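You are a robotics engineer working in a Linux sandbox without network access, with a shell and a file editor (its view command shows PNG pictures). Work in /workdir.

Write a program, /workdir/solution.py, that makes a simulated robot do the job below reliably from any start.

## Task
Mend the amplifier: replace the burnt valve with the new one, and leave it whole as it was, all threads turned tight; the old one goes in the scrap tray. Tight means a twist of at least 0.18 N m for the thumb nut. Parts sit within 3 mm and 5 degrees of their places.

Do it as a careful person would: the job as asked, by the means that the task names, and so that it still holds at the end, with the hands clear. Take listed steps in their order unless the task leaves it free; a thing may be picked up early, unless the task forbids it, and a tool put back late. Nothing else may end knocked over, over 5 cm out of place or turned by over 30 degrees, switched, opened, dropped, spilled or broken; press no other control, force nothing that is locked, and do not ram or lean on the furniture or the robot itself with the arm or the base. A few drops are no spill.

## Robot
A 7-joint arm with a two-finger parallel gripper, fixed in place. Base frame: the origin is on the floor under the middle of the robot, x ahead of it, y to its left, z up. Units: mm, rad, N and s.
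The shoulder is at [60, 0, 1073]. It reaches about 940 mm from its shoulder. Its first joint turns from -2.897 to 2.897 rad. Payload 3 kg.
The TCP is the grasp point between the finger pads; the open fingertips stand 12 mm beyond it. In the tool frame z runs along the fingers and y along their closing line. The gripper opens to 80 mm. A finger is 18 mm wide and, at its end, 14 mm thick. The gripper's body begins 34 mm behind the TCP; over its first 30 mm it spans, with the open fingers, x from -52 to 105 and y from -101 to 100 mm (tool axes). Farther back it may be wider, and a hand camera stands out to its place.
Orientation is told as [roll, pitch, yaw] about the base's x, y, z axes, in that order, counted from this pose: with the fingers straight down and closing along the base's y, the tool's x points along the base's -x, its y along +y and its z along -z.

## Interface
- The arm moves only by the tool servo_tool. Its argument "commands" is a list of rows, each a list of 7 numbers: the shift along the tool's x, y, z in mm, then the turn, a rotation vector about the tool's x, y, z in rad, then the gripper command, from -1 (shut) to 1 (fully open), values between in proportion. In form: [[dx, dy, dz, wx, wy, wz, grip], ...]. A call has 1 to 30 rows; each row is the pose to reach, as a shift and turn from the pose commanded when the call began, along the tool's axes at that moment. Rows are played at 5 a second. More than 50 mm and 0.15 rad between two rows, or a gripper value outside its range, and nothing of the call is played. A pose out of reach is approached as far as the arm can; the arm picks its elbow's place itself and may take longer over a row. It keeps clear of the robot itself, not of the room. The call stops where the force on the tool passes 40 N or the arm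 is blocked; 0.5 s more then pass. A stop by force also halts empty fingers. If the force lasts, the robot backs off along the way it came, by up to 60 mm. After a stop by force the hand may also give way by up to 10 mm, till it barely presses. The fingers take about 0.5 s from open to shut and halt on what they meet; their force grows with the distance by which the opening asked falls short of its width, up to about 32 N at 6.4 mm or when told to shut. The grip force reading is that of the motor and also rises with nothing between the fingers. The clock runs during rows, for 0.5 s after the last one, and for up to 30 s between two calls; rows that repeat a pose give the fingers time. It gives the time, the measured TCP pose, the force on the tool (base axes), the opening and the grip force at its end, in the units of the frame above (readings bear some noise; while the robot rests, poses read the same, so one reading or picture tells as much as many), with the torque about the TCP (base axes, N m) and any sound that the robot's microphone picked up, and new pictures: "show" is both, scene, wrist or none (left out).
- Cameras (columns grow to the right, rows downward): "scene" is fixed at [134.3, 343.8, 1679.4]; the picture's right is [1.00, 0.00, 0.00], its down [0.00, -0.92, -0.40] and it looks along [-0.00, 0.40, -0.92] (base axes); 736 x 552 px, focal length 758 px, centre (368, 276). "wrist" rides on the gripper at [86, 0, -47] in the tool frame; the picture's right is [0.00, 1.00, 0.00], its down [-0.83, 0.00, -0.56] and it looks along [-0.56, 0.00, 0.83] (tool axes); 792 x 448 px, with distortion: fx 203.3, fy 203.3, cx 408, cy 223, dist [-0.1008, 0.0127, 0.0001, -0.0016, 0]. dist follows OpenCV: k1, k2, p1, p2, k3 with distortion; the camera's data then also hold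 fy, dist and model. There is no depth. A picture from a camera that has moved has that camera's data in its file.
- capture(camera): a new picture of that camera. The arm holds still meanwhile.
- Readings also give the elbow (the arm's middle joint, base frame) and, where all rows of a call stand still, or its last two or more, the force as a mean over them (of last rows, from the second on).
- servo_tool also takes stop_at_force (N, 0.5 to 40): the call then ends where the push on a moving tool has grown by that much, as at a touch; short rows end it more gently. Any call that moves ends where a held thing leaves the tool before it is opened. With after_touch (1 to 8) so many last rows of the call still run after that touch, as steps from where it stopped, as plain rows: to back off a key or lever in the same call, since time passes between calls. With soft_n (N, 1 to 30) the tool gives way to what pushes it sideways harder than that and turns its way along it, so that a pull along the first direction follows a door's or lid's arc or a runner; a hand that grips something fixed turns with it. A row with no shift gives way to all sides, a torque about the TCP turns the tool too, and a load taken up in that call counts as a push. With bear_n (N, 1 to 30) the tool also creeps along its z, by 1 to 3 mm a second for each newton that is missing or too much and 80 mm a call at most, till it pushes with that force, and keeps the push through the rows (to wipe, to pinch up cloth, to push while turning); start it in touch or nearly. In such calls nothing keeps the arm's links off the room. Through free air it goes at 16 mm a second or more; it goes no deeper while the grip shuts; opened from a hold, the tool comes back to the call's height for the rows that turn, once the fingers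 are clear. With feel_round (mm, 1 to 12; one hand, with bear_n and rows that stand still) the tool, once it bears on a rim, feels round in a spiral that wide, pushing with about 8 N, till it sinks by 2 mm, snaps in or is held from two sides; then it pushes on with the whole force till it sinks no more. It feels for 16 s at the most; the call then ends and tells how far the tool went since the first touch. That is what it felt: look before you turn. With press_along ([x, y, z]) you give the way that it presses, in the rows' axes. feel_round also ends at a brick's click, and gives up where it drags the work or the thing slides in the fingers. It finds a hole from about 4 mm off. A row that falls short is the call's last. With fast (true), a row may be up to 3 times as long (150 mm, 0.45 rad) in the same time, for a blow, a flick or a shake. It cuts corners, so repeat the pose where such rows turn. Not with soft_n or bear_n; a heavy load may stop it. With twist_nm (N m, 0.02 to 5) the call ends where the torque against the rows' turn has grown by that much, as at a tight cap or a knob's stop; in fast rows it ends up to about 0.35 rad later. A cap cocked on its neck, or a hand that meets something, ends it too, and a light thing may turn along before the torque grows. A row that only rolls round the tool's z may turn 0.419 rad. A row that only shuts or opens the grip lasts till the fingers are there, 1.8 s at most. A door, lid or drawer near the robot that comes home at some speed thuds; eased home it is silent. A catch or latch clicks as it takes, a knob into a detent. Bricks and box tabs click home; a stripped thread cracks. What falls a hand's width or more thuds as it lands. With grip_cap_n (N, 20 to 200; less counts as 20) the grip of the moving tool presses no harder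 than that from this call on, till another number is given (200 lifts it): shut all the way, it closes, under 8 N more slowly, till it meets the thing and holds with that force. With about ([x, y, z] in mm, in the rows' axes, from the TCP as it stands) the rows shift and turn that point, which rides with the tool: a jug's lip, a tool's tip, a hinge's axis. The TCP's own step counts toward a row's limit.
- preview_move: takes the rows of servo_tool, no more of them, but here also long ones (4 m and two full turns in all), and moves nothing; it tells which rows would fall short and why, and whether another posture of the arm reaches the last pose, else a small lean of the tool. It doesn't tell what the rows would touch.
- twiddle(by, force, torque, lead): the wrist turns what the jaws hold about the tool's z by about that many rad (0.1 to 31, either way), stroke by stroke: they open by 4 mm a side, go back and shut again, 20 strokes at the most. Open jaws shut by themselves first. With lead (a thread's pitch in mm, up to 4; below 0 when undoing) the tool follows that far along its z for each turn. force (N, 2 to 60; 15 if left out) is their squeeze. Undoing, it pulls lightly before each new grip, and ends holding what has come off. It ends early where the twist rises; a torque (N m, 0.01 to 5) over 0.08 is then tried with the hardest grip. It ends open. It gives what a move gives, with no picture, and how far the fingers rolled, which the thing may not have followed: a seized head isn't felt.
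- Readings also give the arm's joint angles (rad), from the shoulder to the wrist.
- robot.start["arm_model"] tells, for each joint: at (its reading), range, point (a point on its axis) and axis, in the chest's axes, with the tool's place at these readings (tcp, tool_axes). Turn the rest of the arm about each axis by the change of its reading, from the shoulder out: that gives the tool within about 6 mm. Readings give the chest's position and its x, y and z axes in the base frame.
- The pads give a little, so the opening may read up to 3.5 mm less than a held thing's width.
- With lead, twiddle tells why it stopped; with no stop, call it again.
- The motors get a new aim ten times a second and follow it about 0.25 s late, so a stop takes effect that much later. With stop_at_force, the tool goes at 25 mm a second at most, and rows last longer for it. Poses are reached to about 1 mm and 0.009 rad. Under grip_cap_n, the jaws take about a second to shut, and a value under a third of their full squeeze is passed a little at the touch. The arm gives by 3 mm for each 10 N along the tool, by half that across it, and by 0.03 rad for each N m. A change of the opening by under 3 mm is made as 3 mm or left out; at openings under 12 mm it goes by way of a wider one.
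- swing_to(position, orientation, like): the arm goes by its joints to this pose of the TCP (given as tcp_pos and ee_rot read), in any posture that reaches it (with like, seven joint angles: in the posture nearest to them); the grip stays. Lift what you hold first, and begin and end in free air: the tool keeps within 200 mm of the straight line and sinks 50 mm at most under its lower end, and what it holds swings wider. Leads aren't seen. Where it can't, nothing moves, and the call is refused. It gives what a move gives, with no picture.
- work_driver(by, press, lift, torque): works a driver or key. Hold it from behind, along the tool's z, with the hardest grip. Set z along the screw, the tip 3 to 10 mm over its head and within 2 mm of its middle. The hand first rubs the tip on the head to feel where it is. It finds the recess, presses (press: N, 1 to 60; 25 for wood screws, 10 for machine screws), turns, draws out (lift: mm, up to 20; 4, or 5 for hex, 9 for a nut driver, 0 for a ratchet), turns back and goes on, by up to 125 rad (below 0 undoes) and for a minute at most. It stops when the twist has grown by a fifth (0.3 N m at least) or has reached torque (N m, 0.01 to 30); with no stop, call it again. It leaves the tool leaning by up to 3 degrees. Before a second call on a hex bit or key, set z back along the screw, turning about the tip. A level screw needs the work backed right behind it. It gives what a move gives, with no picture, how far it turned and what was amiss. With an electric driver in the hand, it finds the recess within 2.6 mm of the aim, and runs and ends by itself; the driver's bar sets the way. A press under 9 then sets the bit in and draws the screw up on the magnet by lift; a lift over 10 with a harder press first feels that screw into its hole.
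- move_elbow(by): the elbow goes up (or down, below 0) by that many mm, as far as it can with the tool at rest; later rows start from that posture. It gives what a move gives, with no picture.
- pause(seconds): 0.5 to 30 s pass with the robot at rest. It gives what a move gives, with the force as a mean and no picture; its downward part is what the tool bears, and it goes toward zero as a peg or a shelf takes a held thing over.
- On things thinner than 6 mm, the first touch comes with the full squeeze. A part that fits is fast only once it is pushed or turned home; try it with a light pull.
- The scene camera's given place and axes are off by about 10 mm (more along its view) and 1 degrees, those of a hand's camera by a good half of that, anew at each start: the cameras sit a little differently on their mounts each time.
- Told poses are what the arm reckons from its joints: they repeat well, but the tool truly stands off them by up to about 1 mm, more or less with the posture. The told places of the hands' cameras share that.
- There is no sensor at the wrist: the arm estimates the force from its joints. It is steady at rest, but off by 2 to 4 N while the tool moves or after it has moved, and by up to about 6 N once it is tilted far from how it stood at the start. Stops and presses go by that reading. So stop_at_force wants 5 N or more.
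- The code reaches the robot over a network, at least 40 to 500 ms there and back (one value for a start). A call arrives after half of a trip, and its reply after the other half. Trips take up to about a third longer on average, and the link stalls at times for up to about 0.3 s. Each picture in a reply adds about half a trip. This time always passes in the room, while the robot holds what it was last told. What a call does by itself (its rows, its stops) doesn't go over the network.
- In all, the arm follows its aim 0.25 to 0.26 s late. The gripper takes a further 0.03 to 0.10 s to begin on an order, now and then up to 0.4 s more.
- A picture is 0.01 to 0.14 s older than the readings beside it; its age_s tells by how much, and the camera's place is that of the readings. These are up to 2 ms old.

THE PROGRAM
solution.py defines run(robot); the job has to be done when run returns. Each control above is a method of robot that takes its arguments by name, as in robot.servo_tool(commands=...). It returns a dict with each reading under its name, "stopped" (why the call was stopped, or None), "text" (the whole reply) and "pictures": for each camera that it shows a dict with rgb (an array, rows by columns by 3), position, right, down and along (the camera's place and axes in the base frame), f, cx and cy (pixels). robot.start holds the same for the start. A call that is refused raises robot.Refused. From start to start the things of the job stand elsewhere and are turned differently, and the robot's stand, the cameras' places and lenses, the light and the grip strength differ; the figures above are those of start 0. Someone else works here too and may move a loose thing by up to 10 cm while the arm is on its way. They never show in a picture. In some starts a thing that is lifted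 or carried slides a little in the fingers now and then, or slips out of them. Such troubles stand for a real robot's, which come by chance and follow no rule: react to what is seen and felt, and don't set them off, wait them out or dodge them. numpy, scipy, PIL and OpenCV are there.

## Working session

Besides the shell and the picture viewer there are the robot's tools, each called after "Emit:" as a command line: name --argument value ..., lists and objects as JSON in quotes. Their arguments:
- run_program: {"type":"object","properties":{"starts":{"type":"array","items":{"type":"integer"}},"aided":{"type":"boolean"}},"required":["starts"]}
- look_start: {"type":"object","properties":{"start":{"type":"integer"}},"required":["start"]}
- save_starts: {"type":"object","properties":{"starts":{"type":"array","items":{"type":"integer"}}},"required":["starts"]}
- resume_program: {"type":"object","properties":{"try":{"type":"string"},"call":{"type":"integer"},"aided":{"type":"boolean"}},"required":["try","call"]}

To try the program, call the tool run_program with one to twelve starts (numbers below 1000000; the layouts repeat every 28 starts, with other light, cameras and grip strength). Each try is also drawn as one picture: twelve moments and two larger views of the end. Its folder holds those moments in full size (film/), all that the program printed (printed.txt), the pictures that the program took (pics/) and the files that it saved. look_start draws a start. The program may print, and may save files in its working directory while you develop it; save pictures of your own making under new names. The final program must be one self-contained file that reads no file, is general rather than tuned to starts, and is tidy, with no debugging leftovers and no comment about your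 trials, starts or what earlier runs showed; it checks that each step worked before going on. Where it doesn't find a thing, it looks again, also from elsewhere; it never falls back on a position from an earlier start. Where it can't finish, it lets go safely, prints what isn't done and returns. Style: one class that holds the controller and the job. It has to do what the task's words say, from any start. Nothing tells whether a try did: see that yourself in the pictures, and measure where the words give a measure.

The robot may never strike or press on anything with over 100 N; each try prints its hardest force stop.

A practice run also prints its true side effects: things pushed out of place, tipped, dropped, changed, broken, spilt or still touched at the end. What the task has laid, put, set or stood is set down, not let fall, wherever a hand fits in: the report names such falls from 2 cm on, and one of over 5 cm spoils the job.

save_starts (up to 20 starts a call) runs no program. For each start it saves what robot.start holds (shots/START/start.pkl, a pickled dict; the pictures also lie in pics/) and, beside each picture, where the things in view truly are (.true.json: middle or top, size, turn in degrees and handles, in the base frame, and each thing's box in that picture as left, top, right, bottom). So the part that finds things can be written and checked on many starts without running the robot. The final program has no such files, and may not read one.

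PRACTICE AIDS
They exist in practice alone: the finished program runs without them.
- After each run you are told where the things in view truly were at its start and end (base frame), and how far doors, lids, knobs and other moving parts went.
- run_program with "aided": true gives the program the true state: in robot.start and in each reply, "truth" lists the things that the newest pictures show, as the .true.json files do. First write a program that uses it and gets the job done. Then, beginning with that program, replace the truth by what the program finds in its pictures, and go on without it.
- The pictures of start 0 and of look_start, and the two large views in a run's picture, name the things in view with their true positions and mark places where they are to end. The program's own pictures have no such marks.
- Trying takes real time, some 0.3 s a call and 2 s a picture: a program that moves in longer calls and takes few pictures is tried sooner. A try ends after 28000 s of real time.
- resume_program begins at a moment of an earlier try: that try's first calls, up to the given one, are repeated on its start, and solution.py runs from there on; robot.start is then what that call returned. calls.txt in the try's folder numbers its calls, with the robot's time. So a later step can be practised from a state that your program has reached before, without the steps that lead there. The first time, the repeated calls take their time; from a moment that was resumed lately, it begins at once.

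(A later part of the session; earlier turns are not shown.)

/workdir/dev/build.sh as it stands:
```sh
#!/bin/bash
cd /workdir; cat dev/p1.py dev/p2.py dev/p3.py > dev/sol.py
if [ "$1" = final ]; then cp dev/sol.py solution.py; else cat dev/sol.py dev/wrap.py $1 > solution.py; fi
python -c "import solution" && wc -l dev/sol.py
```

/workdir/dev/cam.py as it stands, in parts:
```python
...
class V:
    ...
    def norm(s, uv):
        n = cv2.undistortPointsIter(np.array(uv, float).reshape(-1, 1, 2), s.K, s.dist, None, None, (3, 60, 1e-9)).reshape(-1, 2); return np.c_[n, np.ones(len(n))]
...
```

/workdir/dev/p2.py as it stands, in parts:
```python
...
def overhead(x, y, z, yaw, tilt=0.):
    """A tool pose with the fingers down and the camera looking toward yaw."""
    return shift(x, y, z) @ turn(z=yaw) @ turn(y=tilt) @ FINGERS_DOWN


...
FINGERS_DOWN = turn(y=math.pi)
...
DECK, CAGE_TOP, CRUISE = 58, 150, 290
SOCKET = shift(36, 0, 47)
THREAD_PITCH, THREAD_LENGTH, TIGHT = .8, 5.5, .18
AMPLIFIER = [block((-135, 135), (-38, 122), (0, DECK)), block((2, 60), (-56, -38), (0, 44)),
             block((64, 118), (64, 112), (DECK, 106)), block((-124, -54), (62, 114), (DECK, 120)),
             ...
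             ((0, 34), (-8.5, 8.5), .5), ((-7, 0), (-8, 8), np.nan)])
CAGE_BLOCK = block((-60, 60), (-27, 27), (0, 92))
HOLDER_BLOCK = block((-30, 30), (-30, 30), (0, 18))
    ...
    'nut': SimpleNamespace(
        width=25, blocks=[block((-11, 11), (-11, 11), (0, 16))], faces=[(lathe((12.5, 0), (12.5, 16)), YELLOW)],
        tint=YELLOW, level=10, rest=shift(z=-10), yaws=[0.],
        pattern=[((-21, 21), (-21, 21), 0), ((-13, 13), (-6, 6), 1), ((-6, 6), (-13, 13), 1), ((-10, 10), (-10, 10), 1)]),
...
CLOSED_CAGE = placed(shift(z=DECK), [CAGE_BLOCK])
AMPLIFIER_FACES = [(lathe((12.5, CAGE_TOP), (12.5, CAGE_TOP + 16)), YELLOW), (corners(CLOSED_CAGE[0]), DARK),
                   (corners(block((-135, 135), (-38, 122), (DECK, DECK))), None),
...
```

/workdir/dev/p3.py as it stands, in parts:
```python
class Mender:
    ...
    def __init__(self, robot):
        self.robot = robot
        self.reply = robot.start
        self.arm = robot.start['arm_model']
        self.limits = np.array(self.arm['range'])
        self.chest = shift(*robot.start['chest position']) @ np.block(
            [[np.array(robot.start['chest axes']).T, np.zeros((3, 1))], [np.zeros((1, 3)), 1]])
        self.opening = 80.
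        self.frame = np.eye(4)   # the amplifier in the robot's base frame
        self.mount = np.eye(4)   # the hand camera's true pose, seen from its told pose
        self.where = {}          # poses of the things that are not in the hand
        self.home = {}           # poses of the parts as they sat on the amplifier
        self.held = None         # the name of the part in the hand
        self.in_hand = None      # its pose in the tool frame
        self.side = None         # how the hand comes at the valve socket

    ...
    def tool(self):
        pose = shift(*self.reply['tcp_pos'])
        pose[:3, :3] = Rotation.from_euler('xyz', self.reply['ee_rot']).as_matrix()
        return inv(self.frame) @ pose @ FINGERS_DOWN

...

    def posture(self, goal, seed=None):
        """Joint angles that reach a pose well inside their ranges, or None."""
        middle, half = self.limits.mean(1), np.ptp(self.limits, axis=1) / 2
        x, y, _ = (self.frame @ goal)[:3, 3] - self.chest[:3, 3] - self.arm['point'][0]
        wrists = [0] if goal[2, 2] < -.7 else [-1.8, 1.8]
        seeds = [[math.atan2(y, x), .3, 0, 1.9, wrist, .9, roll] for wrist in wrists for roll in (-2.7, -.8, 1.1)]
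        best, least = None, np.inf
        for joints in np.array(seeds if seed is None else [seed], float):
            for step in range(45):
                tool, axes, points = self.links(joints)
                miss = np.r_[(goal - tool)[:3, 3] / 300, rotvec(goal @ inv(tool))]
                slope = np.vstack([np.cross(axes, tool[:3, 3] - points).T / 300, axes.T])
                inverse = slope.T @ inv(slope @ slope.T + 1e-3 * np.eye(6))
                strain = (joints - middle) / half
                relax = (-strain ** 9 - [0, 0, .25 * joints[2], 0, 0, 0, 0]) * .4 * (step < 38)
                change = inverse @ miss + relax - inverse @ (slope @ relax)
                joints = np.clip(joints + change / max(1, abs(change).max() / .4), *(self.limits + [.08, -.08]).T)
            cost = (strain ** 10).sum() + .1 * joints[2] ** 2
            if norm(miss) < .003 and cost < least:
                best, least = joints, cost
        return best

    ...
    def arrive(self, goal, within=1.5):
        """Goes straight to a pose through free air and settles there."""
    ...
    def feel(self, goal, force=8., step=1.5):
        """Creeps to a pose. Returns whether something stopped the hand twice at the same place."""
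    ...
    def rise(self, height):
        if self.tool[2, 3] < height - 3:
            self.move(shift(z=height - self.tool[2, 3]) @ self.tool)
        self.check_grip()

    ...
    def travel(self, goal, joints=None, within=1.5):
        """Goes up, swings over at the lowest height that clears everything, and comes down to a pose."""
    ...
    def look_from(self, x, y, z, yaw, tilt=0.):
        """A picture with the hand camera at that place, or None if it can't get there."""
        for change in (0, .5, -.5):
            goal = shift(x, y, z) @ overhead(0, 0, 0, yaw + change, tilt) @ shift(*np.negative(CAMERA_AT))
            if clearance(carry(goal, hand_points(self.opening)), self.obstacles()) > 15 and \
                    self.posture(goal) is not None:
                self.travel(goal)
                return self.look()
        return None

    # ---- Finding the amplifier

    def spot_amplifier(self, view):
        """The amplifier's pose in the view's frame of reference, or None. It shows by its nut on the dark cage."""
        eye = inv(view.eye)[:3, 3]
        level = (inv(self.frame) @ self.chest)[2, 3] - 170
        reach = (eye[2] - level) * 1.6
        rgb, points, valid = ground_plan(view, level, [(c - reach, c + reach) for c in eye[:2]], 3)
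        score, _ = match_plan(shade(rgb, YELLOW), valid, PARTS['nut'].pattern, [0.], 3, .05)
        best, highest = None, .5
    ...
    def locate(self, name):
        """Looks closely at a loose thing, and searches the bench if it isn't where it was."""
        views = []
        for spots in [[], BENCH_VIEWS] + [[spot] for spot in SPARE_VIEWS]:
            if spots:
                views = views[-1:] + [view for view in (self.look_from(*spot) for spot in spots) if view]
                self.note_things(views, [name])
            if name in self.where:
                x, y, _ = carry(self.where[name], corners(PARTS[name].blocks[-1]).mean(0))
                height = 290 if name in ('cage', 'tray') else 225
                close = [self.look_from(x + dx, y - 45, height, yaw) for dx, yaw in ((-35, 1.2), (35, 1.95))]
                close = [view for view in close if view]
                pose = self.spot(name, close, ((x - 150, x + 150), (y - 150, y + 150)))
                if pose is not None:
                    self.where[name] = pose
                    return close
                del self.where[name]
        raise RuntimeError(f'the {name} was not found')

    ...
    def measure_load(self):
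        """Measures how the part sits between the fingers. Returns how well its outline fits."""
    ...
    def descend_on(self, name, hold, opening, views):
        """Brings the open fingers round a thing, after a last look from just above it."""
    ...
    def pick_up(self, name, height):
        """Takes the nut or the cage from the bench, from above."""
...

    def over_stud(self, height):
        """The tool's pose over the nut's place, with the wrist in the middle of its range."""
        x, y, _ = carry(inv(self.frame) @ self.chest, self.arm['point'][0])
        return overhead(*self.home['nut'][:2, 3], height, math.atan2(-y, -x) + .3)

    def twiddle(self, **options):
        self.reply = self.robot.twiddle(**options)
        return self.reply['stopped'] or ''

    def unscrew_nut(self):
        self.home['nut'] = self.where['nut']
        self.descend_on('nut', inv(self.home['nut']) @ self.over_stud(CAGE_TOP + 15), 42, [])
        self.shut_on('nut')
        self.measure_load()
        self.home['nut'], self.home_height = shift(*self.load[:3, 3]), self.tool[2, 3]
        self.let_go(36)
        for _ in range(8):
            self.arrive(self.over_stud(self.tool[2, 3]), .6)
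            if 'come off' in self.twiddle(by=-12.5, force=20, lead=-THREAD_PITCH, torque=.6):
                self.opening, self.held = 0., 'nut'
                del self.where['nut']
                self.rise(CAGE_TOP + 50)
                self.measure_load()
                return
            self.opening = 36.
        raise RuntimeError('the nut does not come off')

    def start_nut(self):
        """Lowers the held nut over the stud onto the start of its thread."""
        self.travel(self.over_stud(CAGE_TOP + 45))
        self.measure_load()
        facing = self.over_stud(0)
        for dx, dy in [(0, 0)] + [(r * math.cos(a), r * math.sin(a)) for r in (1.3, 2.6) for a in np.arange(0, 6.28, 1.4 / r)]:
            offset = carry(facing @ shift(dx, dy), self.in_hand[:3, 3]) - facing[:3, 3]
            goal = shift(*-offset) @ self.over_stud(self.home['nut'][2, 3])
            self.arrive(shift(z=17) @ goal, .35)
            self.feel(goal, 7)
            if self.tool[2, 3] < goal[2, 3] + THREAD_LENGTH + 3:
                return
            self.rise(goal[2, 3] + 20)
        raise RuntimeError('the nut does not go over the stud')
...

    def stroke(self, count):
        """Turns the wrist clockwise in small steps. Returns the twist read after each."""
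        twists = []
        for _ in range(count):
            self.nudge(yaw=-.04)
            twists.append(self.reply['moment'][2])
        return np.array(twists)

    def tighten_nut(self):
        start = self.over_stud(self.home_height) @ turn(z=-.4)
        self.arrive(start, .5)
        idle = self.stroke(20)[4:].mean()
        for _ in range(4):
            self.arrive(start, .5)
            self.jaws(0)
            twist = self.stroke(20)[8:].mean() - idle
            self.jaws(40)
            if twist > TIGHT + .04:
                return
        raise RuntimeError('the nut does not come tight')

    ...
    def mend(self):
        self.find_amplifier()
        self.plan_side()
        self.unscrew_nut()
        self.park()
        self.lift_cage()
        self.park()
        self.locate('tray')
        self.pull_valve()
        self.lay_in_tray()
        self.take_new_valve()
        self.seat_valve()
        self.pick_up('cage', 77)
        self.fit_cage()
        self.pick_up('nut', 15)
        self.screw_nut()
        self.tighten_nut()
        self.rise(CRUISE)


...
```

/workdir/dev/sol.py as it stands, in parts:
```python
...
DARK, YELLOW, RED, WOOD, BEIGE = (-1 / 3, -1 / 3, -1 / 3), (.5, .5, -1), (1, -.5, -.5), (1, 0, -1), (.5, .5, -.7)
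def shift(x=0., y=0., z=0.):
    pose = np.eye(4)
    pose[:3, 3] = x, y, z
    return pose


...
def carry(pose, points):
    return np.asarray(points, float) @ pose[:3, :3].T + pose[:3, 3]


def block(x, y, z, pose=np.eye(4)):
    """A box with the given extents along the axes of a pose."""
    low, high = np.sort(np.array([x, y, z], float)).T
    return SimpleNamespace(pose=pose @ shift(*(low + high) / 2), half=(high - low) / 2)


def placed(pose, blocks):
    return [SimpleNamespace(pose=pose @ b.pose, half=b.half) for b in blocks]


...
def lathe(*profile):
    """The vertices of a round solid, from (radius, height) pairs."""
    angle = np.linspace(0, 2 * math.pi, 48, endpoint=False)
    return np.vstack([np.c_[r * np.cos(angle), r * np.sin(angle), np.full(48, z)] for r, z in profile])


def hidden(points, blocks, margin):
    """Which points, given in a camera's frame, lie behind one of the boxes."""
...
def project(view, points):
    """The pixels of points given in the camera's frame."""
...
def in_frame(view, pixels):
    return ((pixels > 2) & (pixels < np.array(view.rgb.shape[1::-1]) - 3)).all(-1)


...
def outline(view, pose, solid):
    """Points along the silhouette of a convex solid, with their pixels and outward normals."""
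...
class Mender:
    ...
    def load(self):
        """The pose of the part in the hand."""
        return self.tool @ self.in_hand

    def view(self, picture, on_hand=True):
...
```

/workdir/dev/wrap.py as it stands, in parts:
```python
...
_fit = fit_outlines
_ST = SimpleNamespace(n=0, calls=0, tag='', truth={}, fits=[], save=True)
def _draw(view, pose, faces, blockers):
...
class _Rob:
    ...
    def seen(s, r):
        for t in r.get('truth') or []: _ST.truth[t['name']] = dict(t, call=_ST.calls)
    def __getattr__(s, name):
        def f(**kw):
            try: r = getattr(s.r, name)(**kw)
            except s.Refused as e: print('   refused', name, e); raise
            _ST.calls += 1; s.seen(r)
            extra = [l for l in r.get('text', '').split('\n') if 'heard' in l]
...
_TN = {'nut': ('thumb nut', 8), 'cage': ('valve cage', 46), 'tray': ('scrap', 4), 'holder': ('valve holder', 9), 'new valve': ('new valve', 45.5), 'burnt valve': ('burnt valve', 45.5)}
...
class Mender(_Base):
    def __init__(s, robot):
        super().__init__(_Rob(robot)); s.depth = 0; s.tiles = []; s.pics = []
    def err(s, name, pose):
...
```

```bash
cd /workdir && head -20 runs/018_start0/printed.txt; ls runs/018_start0 runs/018_start0/pics | head -60; cat dev/mont.py
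```

```text
0 t0 > find_amplifier []
   18 spot tray [256.1,47.5,0.2] err [0.8,1.7,-1.0] tilt None vs 0.0
   18 spot holder [219.9,-98.2,0.0] err [-0.4,1.0,-1.2] tilt 0 vs 0.0
   18 spot new valve [98.1,-63.5,16.8] err [-1.1,1.4,-1.0] tilt 92 vs 92.0
   18 calibrate True share 0.31 err [-0.3,1.2,-1.2] tilt 0 vs 0.0 mount [3.5,-4.1,5.8]
18 t40 > plan_side []
18 t40 > unscrew_nut []
   28 feel False at [0.4,-0.7,165.3] goal [-0.3,-0.6,165.1] F [1.0, 0.5, 0.9]
   29 descend_on nut share 0.64 tool [-0.8,-0.9,165.4] open 42.0
   31 measure_load nut share 0.45 moved [-2.7,0.2,0.7] [-0.1,-0.0,0.0] w 25.2 err [-1.7,3.1,-1.8] tilt 0 vs 0.1
   32 let_go tool [-0.9,-0.7,165.4]
   34 twiddle [0.3,-1.3,167.2]  rolled -12.497 w 40.2
   36 twiddle [0.2,-1.2,169.0]  rolled -12.497 w 39.9
   39 twiddle [0.2,-1.7,172.1]  rolled -12.497 w 38.8
   ! 41 twiddle it has come off its thread and is still held [] [41.6, 702.9, 916.3] 24.8
   41 twiddle [1.9,-4.3,177.5] it has come off its thread and is still held rolled -3.491 w 24.8
   43 measure_load nut share 0.82 moved [-5.4,-0.3,5.2] [0.0,5.2,0.0] w 24.8 err [7.3,-9.1,-5.6] tilt 0 vs 5.2
43 t254 > park []
   48 feel True at [-85.0,-143.3,18.4] goal [-84.7,-143.9,8.7] F [0.3, 1.1, 0.7]
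   49 let_go tool [-85.0,-143.4,18.5]
runs/018_start0:
calls.txt
film
film.png
fits.png
pics
pics.pkl
printed.txt
solution.py

runs/018_start0/pics:
000_scene.json
000_scene.png
000_wrist.json
000_wrist.png
003_wrist.json
003_wrist.png
006_wrist.json
006_wrist.png
008_wrist.json
008_wrist.png
011_wrist.json
011_wrist.png
013_wrist.json
013_wrist.png
016_wrist.json
016_wrist.png
021_wrist.json
021_wrist.png
023_wrist.json
023_wrist.png
030_wrist.json
030_wrist.png
040_wrist.json
040_wrist.png
056_wrist.json
056_wrist.png
070_wrist.json
070_wrist.png
077_wrist.json
077_wrist.png
090_wrist.json
090_wrist.png
094_wrist.json
094_wrist.png
097_wrist.json
097_wrist.png
099_wrist.json
099_wrist.png
102_wrist.json
102_wrist.png
104_wrist.json
104_wrist.png
import sys,cv2,numpy as np
# usage: mont.py out cols scale file[:x0,y0,x1,y1] ...
out,cols,sc=sys.argv[1],int(sys.argv[2]),float(sys.argv[3])
ims=[]
for a in sys.argv[4:]:
    f,*c=a.split(':'); im=cv2.imread(f)
    if c:
        x0,y0,x1,y1=map(int,c[0].split(',')); im=im[y0:y1,x0:x1]
    ims.append(cv2.resize(im,None,fx=sc,fy=sc,interpolation=cv2.INTER_CUBIC if sc>1 else cv2.INTER_AREA))
h=max(i.shape[0] for i in ims); w=max(i.shape[1] for i in ims)
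rows=-(-len(ims)//cols); m=np.zeros((rows*h,cols*w,3),np.uint8)
for k,im in enumerate(ims): m[k//cols*h:k//cols*h+im.shape[0],k%cols*w:k%cols*w+im.shape[1]]=im
cv2.imwrite(out,m)
```

View /workdir/runs/018_start0/fits.png

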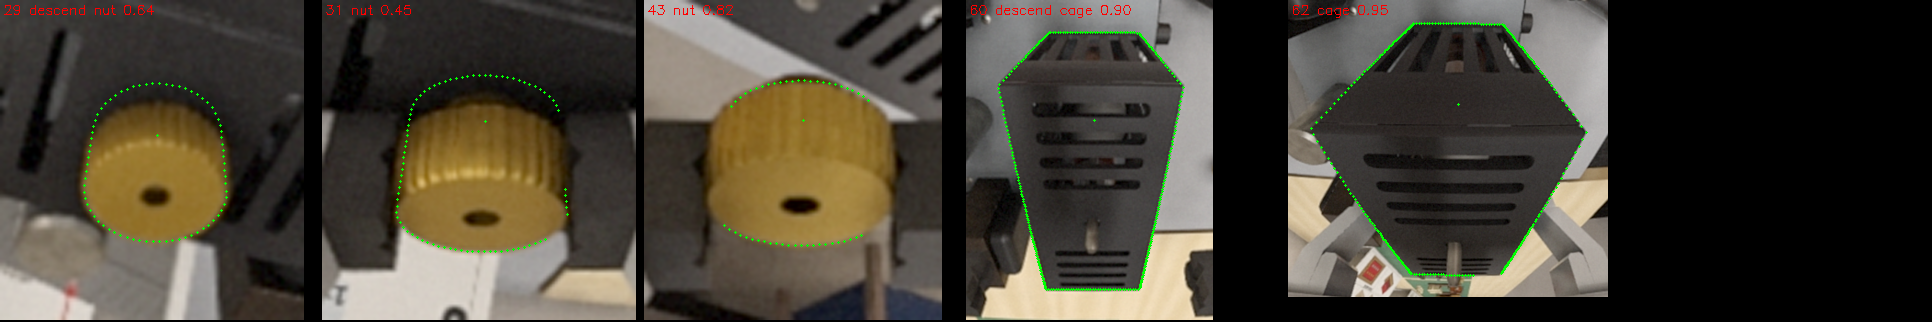

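```bash
cd /workdir && cat dev/h.py | head -80; python - <<'E'
import pickle
P=pickle.load(open('runs/018_start0/pics.pkl','rb'))
for i,p in enumerate(P): print(i,p['call'],p['stack'][-4:],p['held'],list(p['truth']))
print(P[9]['truth'].get('thumb nut'))
E
```

```text
import sys,time,pickle,glob; sys.path.insert(0,'dev')
from geo import *
def mkview(pic,r):
    told=np.eye(4); told[:3,:3]=Rotation.from_matrix(np.array([pic['right'],pic['down'],pic['along']]).T).as_matrix(); told[:3,3]=pic['position']
    v=SimpleNamespace(rgb=pic['rgb'].astype(np.float32),told=told,focal=np.array([pic['f'],pic.get('fy',pic['f'])]),centre=np.array([pic['cx'],pic['cy']]),dist=np.array(pic.get('dist',np.zeros(5)),float),hand=[])
    if r:
        v.tool=shift(*r['tcp_pos']); v.tool[:3,:3]=Rotation.from_euler('xyz',r['ee_rot']).as_matrix(); v.tool=v.tool@FINGERS_DOWN
        v.hand=placed(inv(told)@v.tool,hand_blocks(r['grip_width']))
    return v
def draw(view,pose,faces,sc=3,blockers=(),pad=25,gam=.7):
    ps=[]
    for s,t in faces:
        P,px,n=outline(view,pose,s); seen=carry(pose,P); f=in_frame(view,px)&~hidden(seen,view.hand,3)&~hidden(seen,placed(pose,blockers),1); ps.append(px[f])
    a=np.vstack(ps+[project(view,pose[None,:3,3])]); x0,y0=np.maximum(a.min(0)-pad,0).astype(int); x1,y1=(a.max(0)+pad).astype(int)
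    im=(255*(view.rgb[y0:y1,x0:x1,::-1]/255)**gam).astype(np.uint8)
    im=cv2.resize(im,None,fx=sc,fy=sc,interpolation=cv2.INTER_CUBIC)
    for p in a: cv2.circle(im,tuple(np.round((p-[x0,y0]+.5)*sc-.5).astype(int).tolist()),1,(0,255,0),-1)
    return im
def sheet(ims,cols,f='v/a.png'):
    h=max(i.shape[0] for i in ims); w=max(i.shape[1] for i in ims); m=np.zeros((-(-len(ims)//cols)*h,cols*w,3),np.uint8)
    for k,im in enumerate(ims): m[k//cols*h:k//cols*h+im.shape[0],k%cols*w:k%cols*w+im.shape[1]]=im
    cv2.imwrite(f,m)
def truepose(L):
    c=[t for t in L[0][4] if t['name']=='valve cage'][0]; return shift(*c['centre'][:2],740)@turn(z=np.radians(c['yaw']))
K=(1,2,3,5,9,12,13,15,17,19,21,23)
cage=block((-60,60),(-27,27),(58,150))
AMP=[cage,block((-135,135),(-38,122),(8,58)),block((64,118),(64,112),(58,106)),block((-124,-54),(62,114),(58,120)),block((-14,14),(74,102),(58,110)),block((-8,8),(-8,8),(150,166)),block((2,60),(-56,-38),(20,44))]
nut=(lathe((12.5,150),(12.5,166)),YELLOW)
faces=[nut,(corners(cage),DARK),(corners(block((-135,135),(-38,122),(58,58))),None),(corners(block((-135,135),(-38,-38),(8,58))),(.5,.5,-.7))]
def calib(vs,A0,lean=.003,faces=faces):
    M=np.eye(4)
    def cam(x,v):
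        at=shift(*v.tool[:3,3]); return at@turn(*x[10:12])@inv(at)@v.told@M@motion(x[:6])
    for fs,re in (([faces[0]],(20,10)),(faces[:2],(10,6)),(faces,(5,3,2,2))):
        x,q=fit_outlines(vs,lambda x,v: inv(cam(x,v))@A0@shift(*x[6:9])@turn(z=x[9]),fs,[5]*3+[.01]*3+[10,10,10,.05]+[lean if len(fs)>2 else 1e-7]*2,re,AMP)
        A0=A0@shift(*x[6:9])@turn(z=x[9])
        for v in vs: v.eye=inv(cam(x,v))@A0
        M=M@motion(x[:6])
    return M,A0,q,x[10:]
def loadrun(k):
    L=pickle.load(open(f'runs/017_start{k}/log.pkl','rb')); vs={e[0]:mkview(e[2],e[3]) for e in L if e[1]=='wrist'}; A=truepose(L)
    M,A0,q,ln=calib(list(vs.values())[:7],A,1e-7)
    for v in vs.values(): v.eye=inv(v.told@M)@A0
    T={t['name']:t for e in L for t in e[4]}
    return vs,M,A0,T
0 2 ['run', 'mend', 'find_amplifier', 'look_from'] None ['valve cage', 'rectifier', 'new valve', 'thumb nut', 'burnt valve', 'scrap', 'valve holder', 'amplifier chassis', 'leaflet', 'scrap tray']
1 4 ['find_amplifier', 'calibrate', '<genexpr>', 'look_from'] None ['valve cage', 'rectifier', 'new valve', 'thumb nut', 'burnt valve', 'scrap', 'valve holder', 'amplifier chassis', 'leaflet', 'scrap tray']
2 6 ['find_amplifier', 'calibrate', '<genexpr>', 'look_from'] None ['valve cage', 'rectifier', 'new valve', 'thumb nut', 'burnt valve', 'scrap', 'valve holder', 'amplifier chassis', 'scrap tray']
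3 8 ['find_amplifier', 'calibrate', '<genexpr>', 'look_from'] None ['valve cage', 'rectifier', 'new valve', 'thumb nut', 'burnt valve', 'scrap', 'valve holder', 'amplifier chassis', 'leaflet', 'scrap tray']
4 10 ['find_amplifier', 'calibrate', '<genexpr>', 'look_from'] None ['valve cage', 'rectifier', 'new valve', 'thumb nut', 'burnt valve', 'scrap', 'valve holder', 'amplifier chassis', 'leaflet', 'scrap tray']
5 12 ['find_amplifier', 'calibrate', '<genexpr>', 'look_from'] None ['valve cage', 'rectifier', 'new valve', 'thumb nut', 'burnt valve', 'scrap', 'valve holder', 'amplifier chassis', 'leaflet', 'scrap tray']
6 16 ['find_amplifier', 'calibrate', '<genexpr>', 'look_from'] None ['valve cage', 'rectifier', 'new valve', 'thumb nut', 'burnt valve', 'scrap', 'valve holder', 'amplifier chassis', 'leaflet', 'scrap tray']
7 18 ['find_amplifier', 'calibrate', '<genexpr>', 'look_from'] None ['valve cage', 'rectifier', 'new valve', 'thumb nut', 'burnt valve', 'scrap', 'valve holder', 'machine head', 'amplifier chassis', 'leaflet', 'scrap tray']
8 23 ['run', 'mend', 'unscrew_nut', 'descend_on'] None ['valve cage', 'rectifier', 'new valve', 'thumb nut', 'burnt valve', 'scrap', 'valve holder', 'amplifier chassis', 'leaflet', 'scrap tray']
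9 31 ['run', 'mend', 'unscrew_nut', 'measure_load'] nut ['valve cage', 'rectifier', 'new valve', 'thumb nut', 'burnt valve', 'scrap', 'valve holder', 'amplifier chassis', 'leaflet', 'scrap tray']
10 43 ['run', 'mend', 'unscrew_nut', 'measure_load'] nut ['valve cage', 'rectifier', 'new valve', 'thumb nut', 'burnt valve', 'scrap', 'valve holder', 'amplifier chassis', 'leaflet', 'scrap tray']
11 55 ['run', 'mend', 'lift_cage', 'descend_on'] None ['valve cage', 'rectifier', 'new valve', 'thumb nut', 'burnt valve', 'scrap', 'valve holder', 'amplifier chassis', 'leaflet', 'scrap tray']
12 62 ['run', 'mend', 'lift_cage', 'measure_load'] cage ['valve cage', 'rectifier', 'new valve', 'thumb nut', 'burnt valve', 'scrap', 'valve holder', 'amplifier chassis', 'leaflet', 'scrap tray']
13 73 ['mend', 'locate', '<genexpr>', 'look_from'] None ['valve cage', 'rectifier', 'new valve', 'thumb nut', 'burnt valve', 'scrap', 'valve holder', 'amplifier chassis', 'leaflet', 'scrap tray']
14 77 ['mend', 'locate', '<genexpr>', 'look_from'] None ['valve cage', 'rectifier', 'new valve', 'thumb nut', 'burnt valve', 'scrap', 'valve holder', 'machine head', 'amplifier chassis', 'leaflet', 'scrap tray']
15 79 ['mend', 'locate', '<genexpr>', 'look_from'] None ['valve cage', 'rectifier', 'new valve', 'thumb nut', 'burnt valve', 'scrap', 'valve holder', 'machine head', 'amplifier chassis', 'leaflet', 'scrap tray']
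16 81 ['mend', 'locate', '<genexpr>', 'look_from'] None ['valve cage', 'rectifier', 'new valve', 'thumb nut', 'burnt valve', 'scrap', 'valve holder', 'amplifier chassis', 'leaflet', 'scrap tray']
17 83 ['mend', 'locate', '<genexpr>', 'look_from'] None ['valve cage', 'rectifier', 'new valve', 'thumb nut', 'burnt valve', 'scrap', 'valve holder', 'amplifier chassis', 'leaflet', 'scrap tray']
18 85 ['mend', 'locate', '<genexpr>', 'look_from'] None ['valve cage', 'rectifier', 'new valve', 'thumb nut', 'burnt valve', 'scrap', 'valve holder', 'amplifier chassis', 'leaflet', 'scrap tray']
{'name': 'thumb nut', 'centre': [40.0, 706.0, 898.0], 'size': [25.0, 25.0, 16.0], 'yaw': -1.0, 'tilt': 0, 'foot_top_z': [890.0, 906.0], 'call': 31}
```

```bash
cd /workdir && cat > dev/k.py <<'E'
import sys,pickle,glob,time; sys.path.insert(0,'dev')
from sol import *
def load(d):
    P=pickle.load(open(glob.glob(f'runs/{d}*')[0]+'/pics.pkl','rb'))
    for p in P:
        v=SimpleNamespace(**p['view']); v.rgb=v.rgb.astype(np.float32); p['v']=v
    return [SimpleNamespace(**p) for p in P]
def recal(P):
    "re-express early views with the final calibration"
    M,A=P[-1].mount,P[-1].frame
    for p in P:
        if p.v.hand: p.v.eye=inv(p.v.told@M)@A
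        p.tool=inv(A)@p.frame@p.tool
def draw(view,pose,faces,sc=3,blockers=(),pad=25,gam=.7,size=None):
    ps=[]
    for s,t in faces:
        P,px,n=outline(view,pose,s); seen=carry(pose,P); f=in_frame(view,px)&~hidden(seen,view.hand,3)&~hidden(seen,placed(pose,blockers),1); ps.append(px[f])
    a=np.vstack(ps+[project(view,pose[None,:3,3]).clip(5,440)]); x0,y0=np.maximum(a.min(0)-pad,0).astype(int); x1,y1=(a.max(0)+pad).astype(int)
    im=(255*(view.rgb[y0:y1,x0:x1,::-1]/255)**gam).astype(np.uint8)
    if size: sc=size/max(im.shape[:2])
    im=cv2.resize(im,None,fx=sc,fy=sc,interpolation=cv2.INTER_CUBIC)
    for p in a: cv2.circle(im,tuple(np.round((p-[x0,y0]+.5)*sc-.5).astype(int).tolist()),1,(0,255,0),-1)
    return im
def sheet(ims,cols,f='v/a.png'):
    h=max(i.shape[0] for i in ims); w=max(i.shape[1] for i in ims); m=np.zeros((-(-len(ims)//cols)*h,cols*w,3),np.uint8)
    for k,im in enumerate(ims): m[k//cols*h:k//cols*h+im.shape[0],k%cols*w:k%cols*w+im.shape[1]]=im
    cv2.imwrite(f,m)
np.set_printoptions(precision=2,suppress=True,linewidth=160)
E
python - <<'E'
import sys; sys.path.insert(0,'dev')
from k import *
P=load('018'); recal(P)
F=[(lathe((12.5,6),(12.5,16)),YELLOW),(lathe((7,0),(7,6)),YELLOW)]
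ims=[draw(P[i].v,P[i].v.eye@shift(z=150),F,size=400,pad=12) for i in (0,1,2,3,4,5,6,8,9)]
for i in (13,14,15,16,17,18):
    ims.append(draw(P[i].v,P[i].v.eye@shift(-85,-144,0),F,size=400,pad=12))
sheet(ims,5)
E
```

```text
(no output)
```

View /workdir/v/a.png

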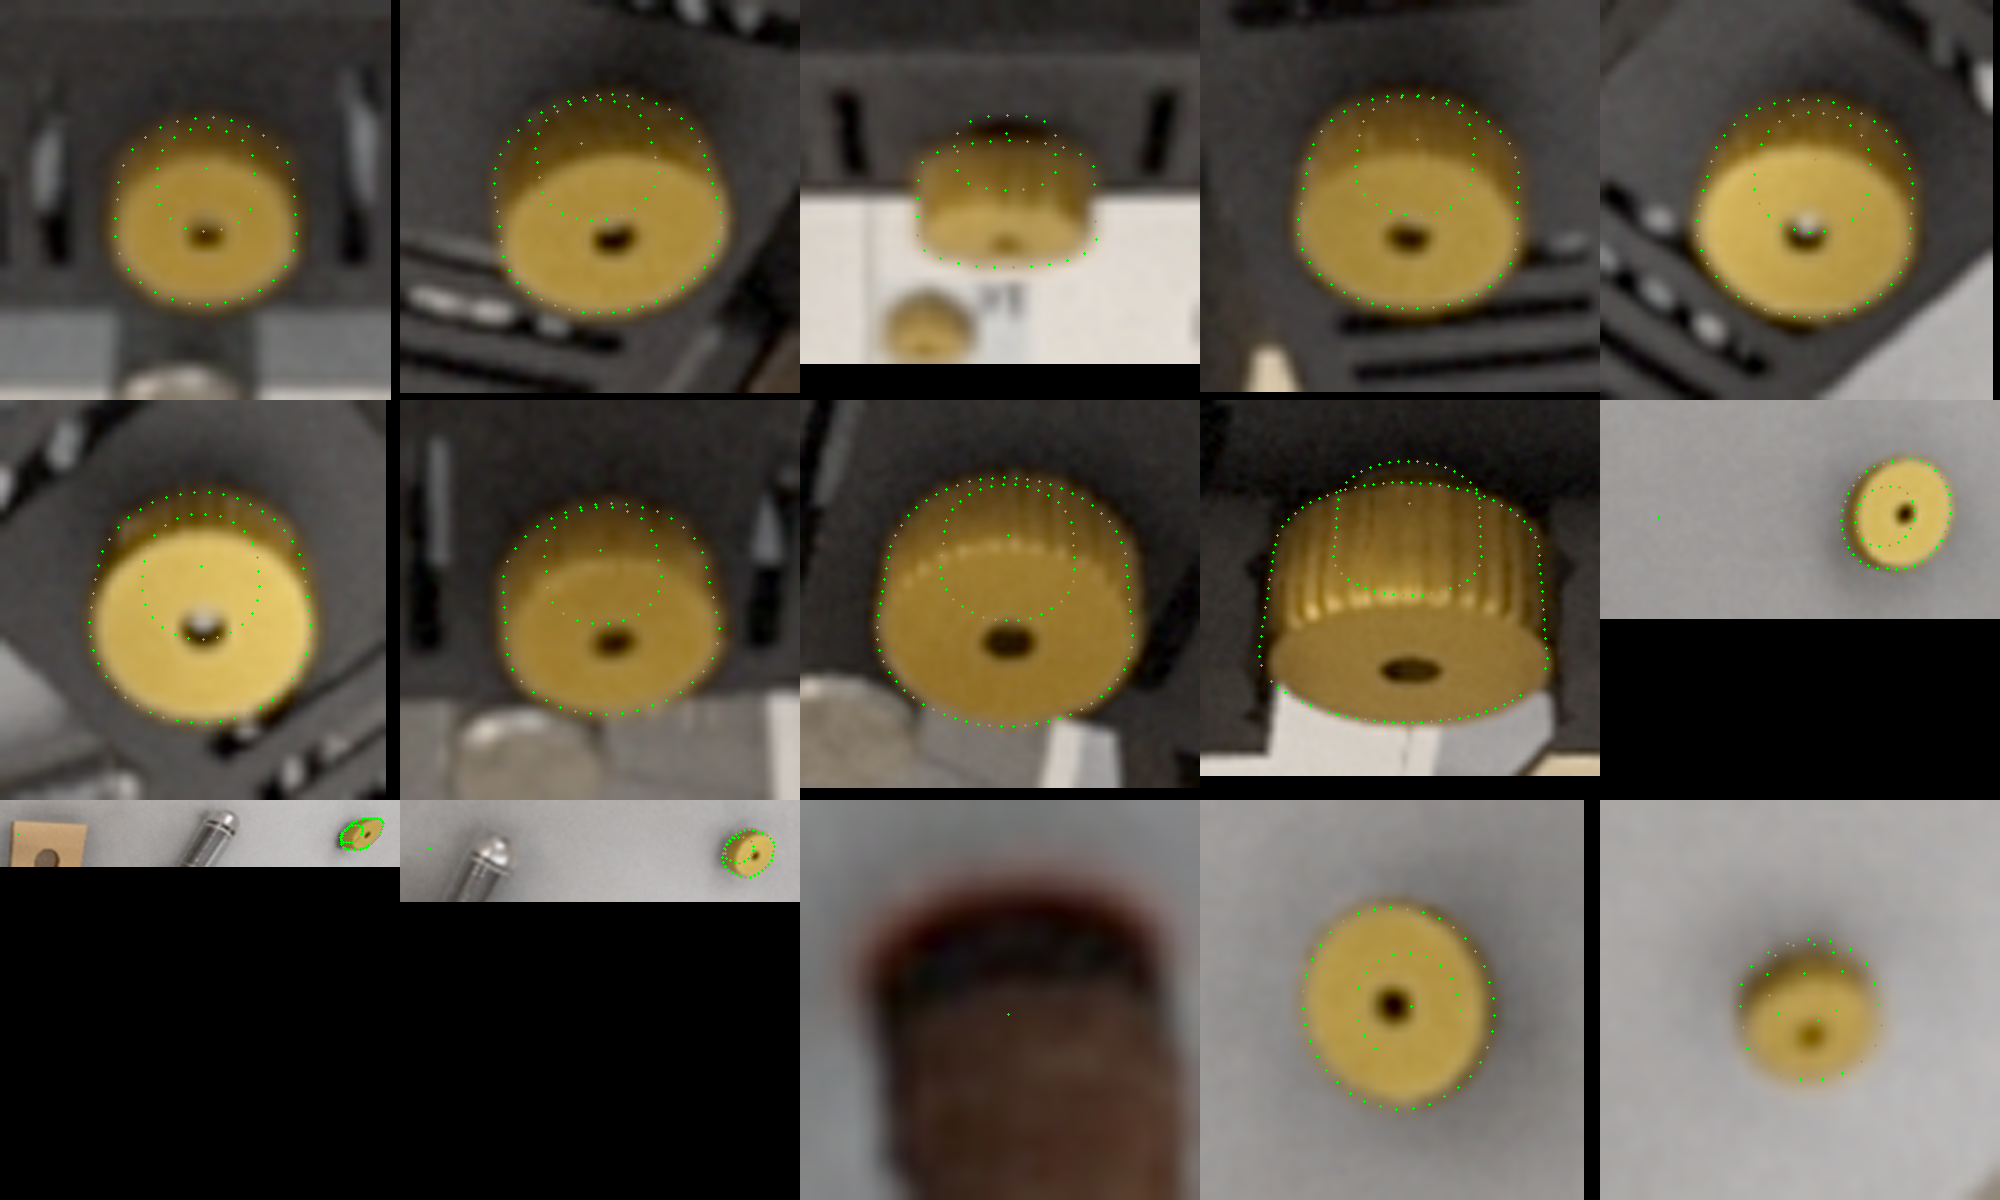

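```bash
cd /workdir && python - <<'E'
import re
p=open('dev/p2.py').read()
p=p.replace("""faces=[(lathe((12.5, 0), (12.5, 16)), YELLOW)],
        tint=YELLOW, level=10, rest=shift(z=-10), yaws=[0.],""","""faces=[(KNURL, YELLOW)],
        held_faces=[(KNURL, YELLOW), (lathe((2.4, 16)), DARK)], tint=YELLOW, level=12, rest=shift(z=-12), yaws=[0.],""")
p=p.replace("CAGE_BLOCK = block(","KNURL = lathe((12.4, 6), (12.4, 16))\nCAGE_BLOCK = block(",1)
p=p.replace("(lathe((12.5, CAGE_TOP), (12.5, CAGE_TOP + 16)), YELLOW)","(KNURL + [0, 0, CAGE_TOP], YELLOW)")
open('dev/p2.py','w').write(p)
p=open('dev/p3.py').read()
p=p.replace("""    # ---- Finding the amplifier
""","""    def look_at(self, x, y, height):
        \"\"\"Up to two pictures of a place, from nearly above it.\"\"\"
        yaws = self.outward(x, y) + np.array([-.6, .6, -1.5, 1.5, -2.4, 2.4])
        views = (self.look_from(x - 45 * math.cos(yaw), y - 45 * math.sin(yaw), height, yaw) for yaw in yaws)
        return list(itertools.islice(filter(None, views), 2))

    # ---- Finding the amplifier
""")
p=p.replace("""    def posture(self, goal, seed=None):""","""    def outward(self, x, y):
        \"\"\"The direction from the shoulder to a place.\"\"\"
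        shoulder = carry(inv(self.frame) @ self.chest, self.arm['point'][0])
        return math.atan2(y - shoulder[1], x - shoulder[0])

    def posture(self, goal, seed=None):""")
p=p.replace("""                height = 290 if name in ('cage', 'tray') else 225
                close = [self.look_from(x + dx, y - 45, height, yaw) for dx, yaw in ((-35, 1.2), (35, 1.95))]
                close = [view for view in close if view]
""","""                close = self.look_at(x, y, 290 if name in ('cage', 'tray') else 225)
""")
a=p.index("    def over_stud("); b=p.index("    def stroke(")
p=p[:a]+'''    def over_stud(self, height):
        """The tool's pose over the stud, with the wrist in the middle of its range."""
        return overhead(*self.stud, height, self.outward(*self.stud) + .3)

    def twiddle(self, **options):
        self.reply = self.robot.twiddle(**options)
        self.opening = 0. if self.reply['grip_width'] < 30 else 36.
        return self.reply['stopped'] or ''

    def unscrew_nut(self):
        self.descend_on('nut', inv(self.where['nut']) @ self.over_stud(CAGE_TOP + NUT_HOLD), 42, [])
        centres, turned = [], 0
        for _ in range(8):
            if 'come off' in self.twiddle(by=-12.5, force=20, lead=-THREAD_PITCH, torque=.6):
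                self.held, self.in_hand = 'nut', FINGERS_DOWN @ shift(z=-NUT_HOLD)
                del self.where['nut']
                self.rise(CAGE_TOP + 50)
                self.measure_load()
                return
            centres.append(self.tool[:2, 3])
            self.stud, turned = np.mean(centres, 0), turned + abs(self.reply['fingers rolled'])
            self.arrive(self.over_stud(CAGE_TOP + NUT_HOLD + min(THREAD_LENGTH, turned * THREAD_PITCH / math.tau)), .6)
        raise RuntimeError('the nut does not come off')

    def start_nut(self):
        """Lowers the held nut over the stud onto the start of its thread."""
        self.travel(self.over_stud(CAGE_TOP + 45))
        self.measure_load()
        rings = [(r * math.cos(a), r * math.sin(a)) for r in (1.3, 2.6) for a in np.arange(0, math.tau, 1.4 / r)]
        for dx, dy in [(0, 0)] + rings:
            goal = self.over_stud(CAGE_TOP) @ shift(*-self.in_hand[:3, 3] + (dx, dy, 0))
            self.arrive(shift(z=17) @ goal, .35)
            self.feel(goal, 7)
            if self.tool[2, 3] < goal[2, 3] + THREAD_LENGTH + 3:
                return
            self.rise(goal[2, 3] + 20)
        raise RuntimeError('the nut does not go over the stud')

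    def screw_nut(self):
        self.start_nut()
        self.where['nut'], self.held = shift(*self.stud, CAGE_TOP), None
        for _ in range(8):
            stop = self.twiddle(by=12.5, force=15, lead=THREAD_PITCH, torque=.22)
            self.arrive(self.over_stud(max(self.tool[2, 3], CAGE_TOP + NUT_HOLD)), .6)
            if stop:
                break

'''+p[b:]
p=p.replace("self.over_stud(self.home_height)","self.over_stud(CAGE_TOP + NUT_HOLD)")
p=p.replace("        self.side = None ","        self.stud = np.zeros(2)  # where the hand feels the stud to be\n        self.side = None ")
p=p.replace("self.pick_up('nut', 15)","self.pick_up('nut', NUT_HOLD)")
open('dev/p3.py','w').write(p)
p=open('dev/p2.py').read()
p=p.replace("THREAD_PITCH, THREAD_LENGTH, TIGHT = .8, 5.5, .18","THREAD_PITCH, THREAD_LENGTH, TIGHT = .8, 5.5, .18\nNUT_HOLD, CAGE_HOLD = 15, 77")
open('dev/p2.py','w').write(p)
p=open('dev/wrap.py').read()
p=p.replace("""        for t in r.get('truth') or []: _ST.truth[t['name']] = dict(t, call=_ST.calls)""","""        for t in r.get('truth') or []:
            o = _ST.truth.get(t['name']); c = lambda t: np.array(t.get('centre', t.get('top')))
            if o and norm(c(o) - c(t)) > 2.5 and t['name'] not in _ST.touched: print('   MOVED', t['name'], o['call'], c(o), '->', _ST.calls, c(t), t.get('yaw'), t.get('tilt'))
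            if t['name'] != _ST.holding(): _ST.touched.discard(t['name'])
            _ST.truth[t['name']] = dict(t, call=_ST.calls)
        if _ST.holding(): _ST.touched.add(_ST.holding())""")
p=p.replace("fits=[], save=True)","fits=[], save=True, touched=set(), holding=lambda: None)")
p=p.replace("s.depth = 0;","_ST.holding = lambda: s.held and _TN[s.held][0];")
open('dev/wrap.py','w').write(p)
E
dev/build.sh
```

```text
1055 dev/sol.py
```

Emit:
run_program --starts '[0]' --aided true

```text
start 0: the program ran to its end; ended at 364 s after 94 calls; force stops 0; side effects: va burnt is still touched; picture: runs/019_start0/film.png
truly, at the start (base frame, mm): valve cage middle [40.0, 706.0, 844.0], turned 0.0 degrees; rectifier middle [4.0, 706.0, 828.0], turned 0.0 degrees; new valve middle [122.0, 600.0, 755.0], turned -27.0 degrees; thumb nut middle [40.0, 706.0, 898.0], turned 0.0 degrees; burnt valve middle [76.0, 706.0, 833.0], turned 0.0 degrees; scrap top [295.0, 753.0, 744.0], turned 0.0 degrees; valve holder middle [260.0, 608.0, 749.0], turned 0.0 degrees; machine head middle [527.0, 579.0, 764.0], turned -8.0 degrees
truly, at the end (base frame, mm): valve cage middle [-66.0, 593.0, 786.0], turned -90.0 degrees; rectifier middle [4.0, 706.0, 828.0], turned 0.0 degrees; new valve middle [122.0, 600.0, 755.0], turned -27.0 degrees; thumb nut middle [416.0, 572.0, 748.0], turned -125.0 degrees; burnt valve middle [77.0, 707.0, 1008.0], turned 0.0 degrees; amplifier chassis middle [40.0, 740.0, 821.0], turned 0.0 degrees; leaflet middle [177.0, 962.0, 873.0], turned -2.0 degrees; scrap tray middle [295.0, 753.0, 755.0], turned 0.0 degrees
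1 [665. 579. 764.] -> 51 [738. 579. 764.] 9.0 0
   57 feel False at [-0.2,-0.7,135.5] goal [0.1,-0.7,135.1] F [0.4, 0.3, 0.3]
   57 descend_on cage share 0.94 tool [-0.2,-0.7,135.5] open 74.0
   59 measure_load cage share 0.95 moved [0.6,-0.6,-0.3] [0.1,-0.4,0.0] w 53.9 err [0.1,0.2,-0.3] tilt 0 vs 0.4
61 t300 > park []
   65 feel True at [-105.3,-113.1,77.8] goal [-105.7,-114.1,65.1] F [2.8, 0.1, 0.8]
   66 let_go tool [-105.4,-113.0,77.7]
67 t316 > locate ['tray']
   MOVED machine head 51 [738. 579. 764.] -> 70 [527. 579. 764.] -8.0 0
   MOVED machine head 70 [527. 579. 764.] -> 70 [600. 579. 764.] 5.0 0
   MOVED machine head 70 [600. 579. 764.] -> 71 [527. 579. 764.] -8.0 0
   MOVED machine head 71 [527. 579. 764.] -> 71 [600. 579. 764.] 5.0 0
   MOVED machine head 71 [600. 579. 764.] -> 72 [527. 579. 764.] -8.0 0
   MOVED machine head 72 [527. 579. 764.] -> 72 [600. 579. 764.] 5.0 0
   72 spot tray [255.2,46.5,0.9] err [-0.1,0.9,0.2] tilt None vs 0.0
72 t327 > pull_valve []
   MOVED machine head 72 [600. 579. 764.] -> 73 [527. 579. 764.] -8.0 0
   MOVED machine head 73 [527. 579. 764.] -> 73 [600. 579. 764.] 5.0 0
   MOVED machine head 73 [600. 579. 764.] -> 75 [527. 579. 764.] -8.0 0
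   81 feel False at [37.2,-0.0,113.1] goal [36.8,-0.5,113.3] F [2.2, -2.1, 2.0]
   85 measure_load burnt valve share 0.94 moved [1.3,1.0,-0.8] [0.0,-0.0,0.7] w 26.9 err [1.4,0.8,1.4] tilt 1 vs 0.7
   ! 86 servo_tool None ['heard: pop'] [75.8, 706.7, 877.1] 26.9
   88 measure_load burnt valve share 0.91 moved [0.8,0.3,0.1] [-0.0,0.0,-0.1] w 26.9 err [1.2,0.3,2.0] tilt 1 vs 0.8
88 t357 > lay_in_tray []
   refused swing_to it found no way there; nothing moved
   refused swing_to it found no way there; nothing moved
   refused swing_to it found no way there; nothing moved
FAILED Traceback (most recent call last):
  File "solution.py", line 1142, in run
    try: m.mend()
         ~~~~~~^^
  File "solution.py", line 1043, in mend
    self.lay_in_tray()
    ~~~~~~~~~~~~~~~~^^
  File "solution.py", line 1122, in w
    r = base(s, *a, **k)
  File "solution.py", line 953, in lay_in_tray
    self.lay_down(choice[1], 42)
    ~~~~~~~~~~~~~^^^^^^^^^^^^^^^
  File "solution.py", line 738, in lay_down
    self.travel(shift(z=15) @ goal)
    ~~~~~~~~~~~^^^^^^^^^^^^^^^^^^^^
  File "solution.py", line 533, in travel
    raise RuntimeError('there is no free way to a pose')
RuntimeError: there is no free way to a pose

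END calls 91 time 363.7 cpu 38 side -42 [1.3,0.8,0.04,1.78,1.91,1.17,0.53]
```

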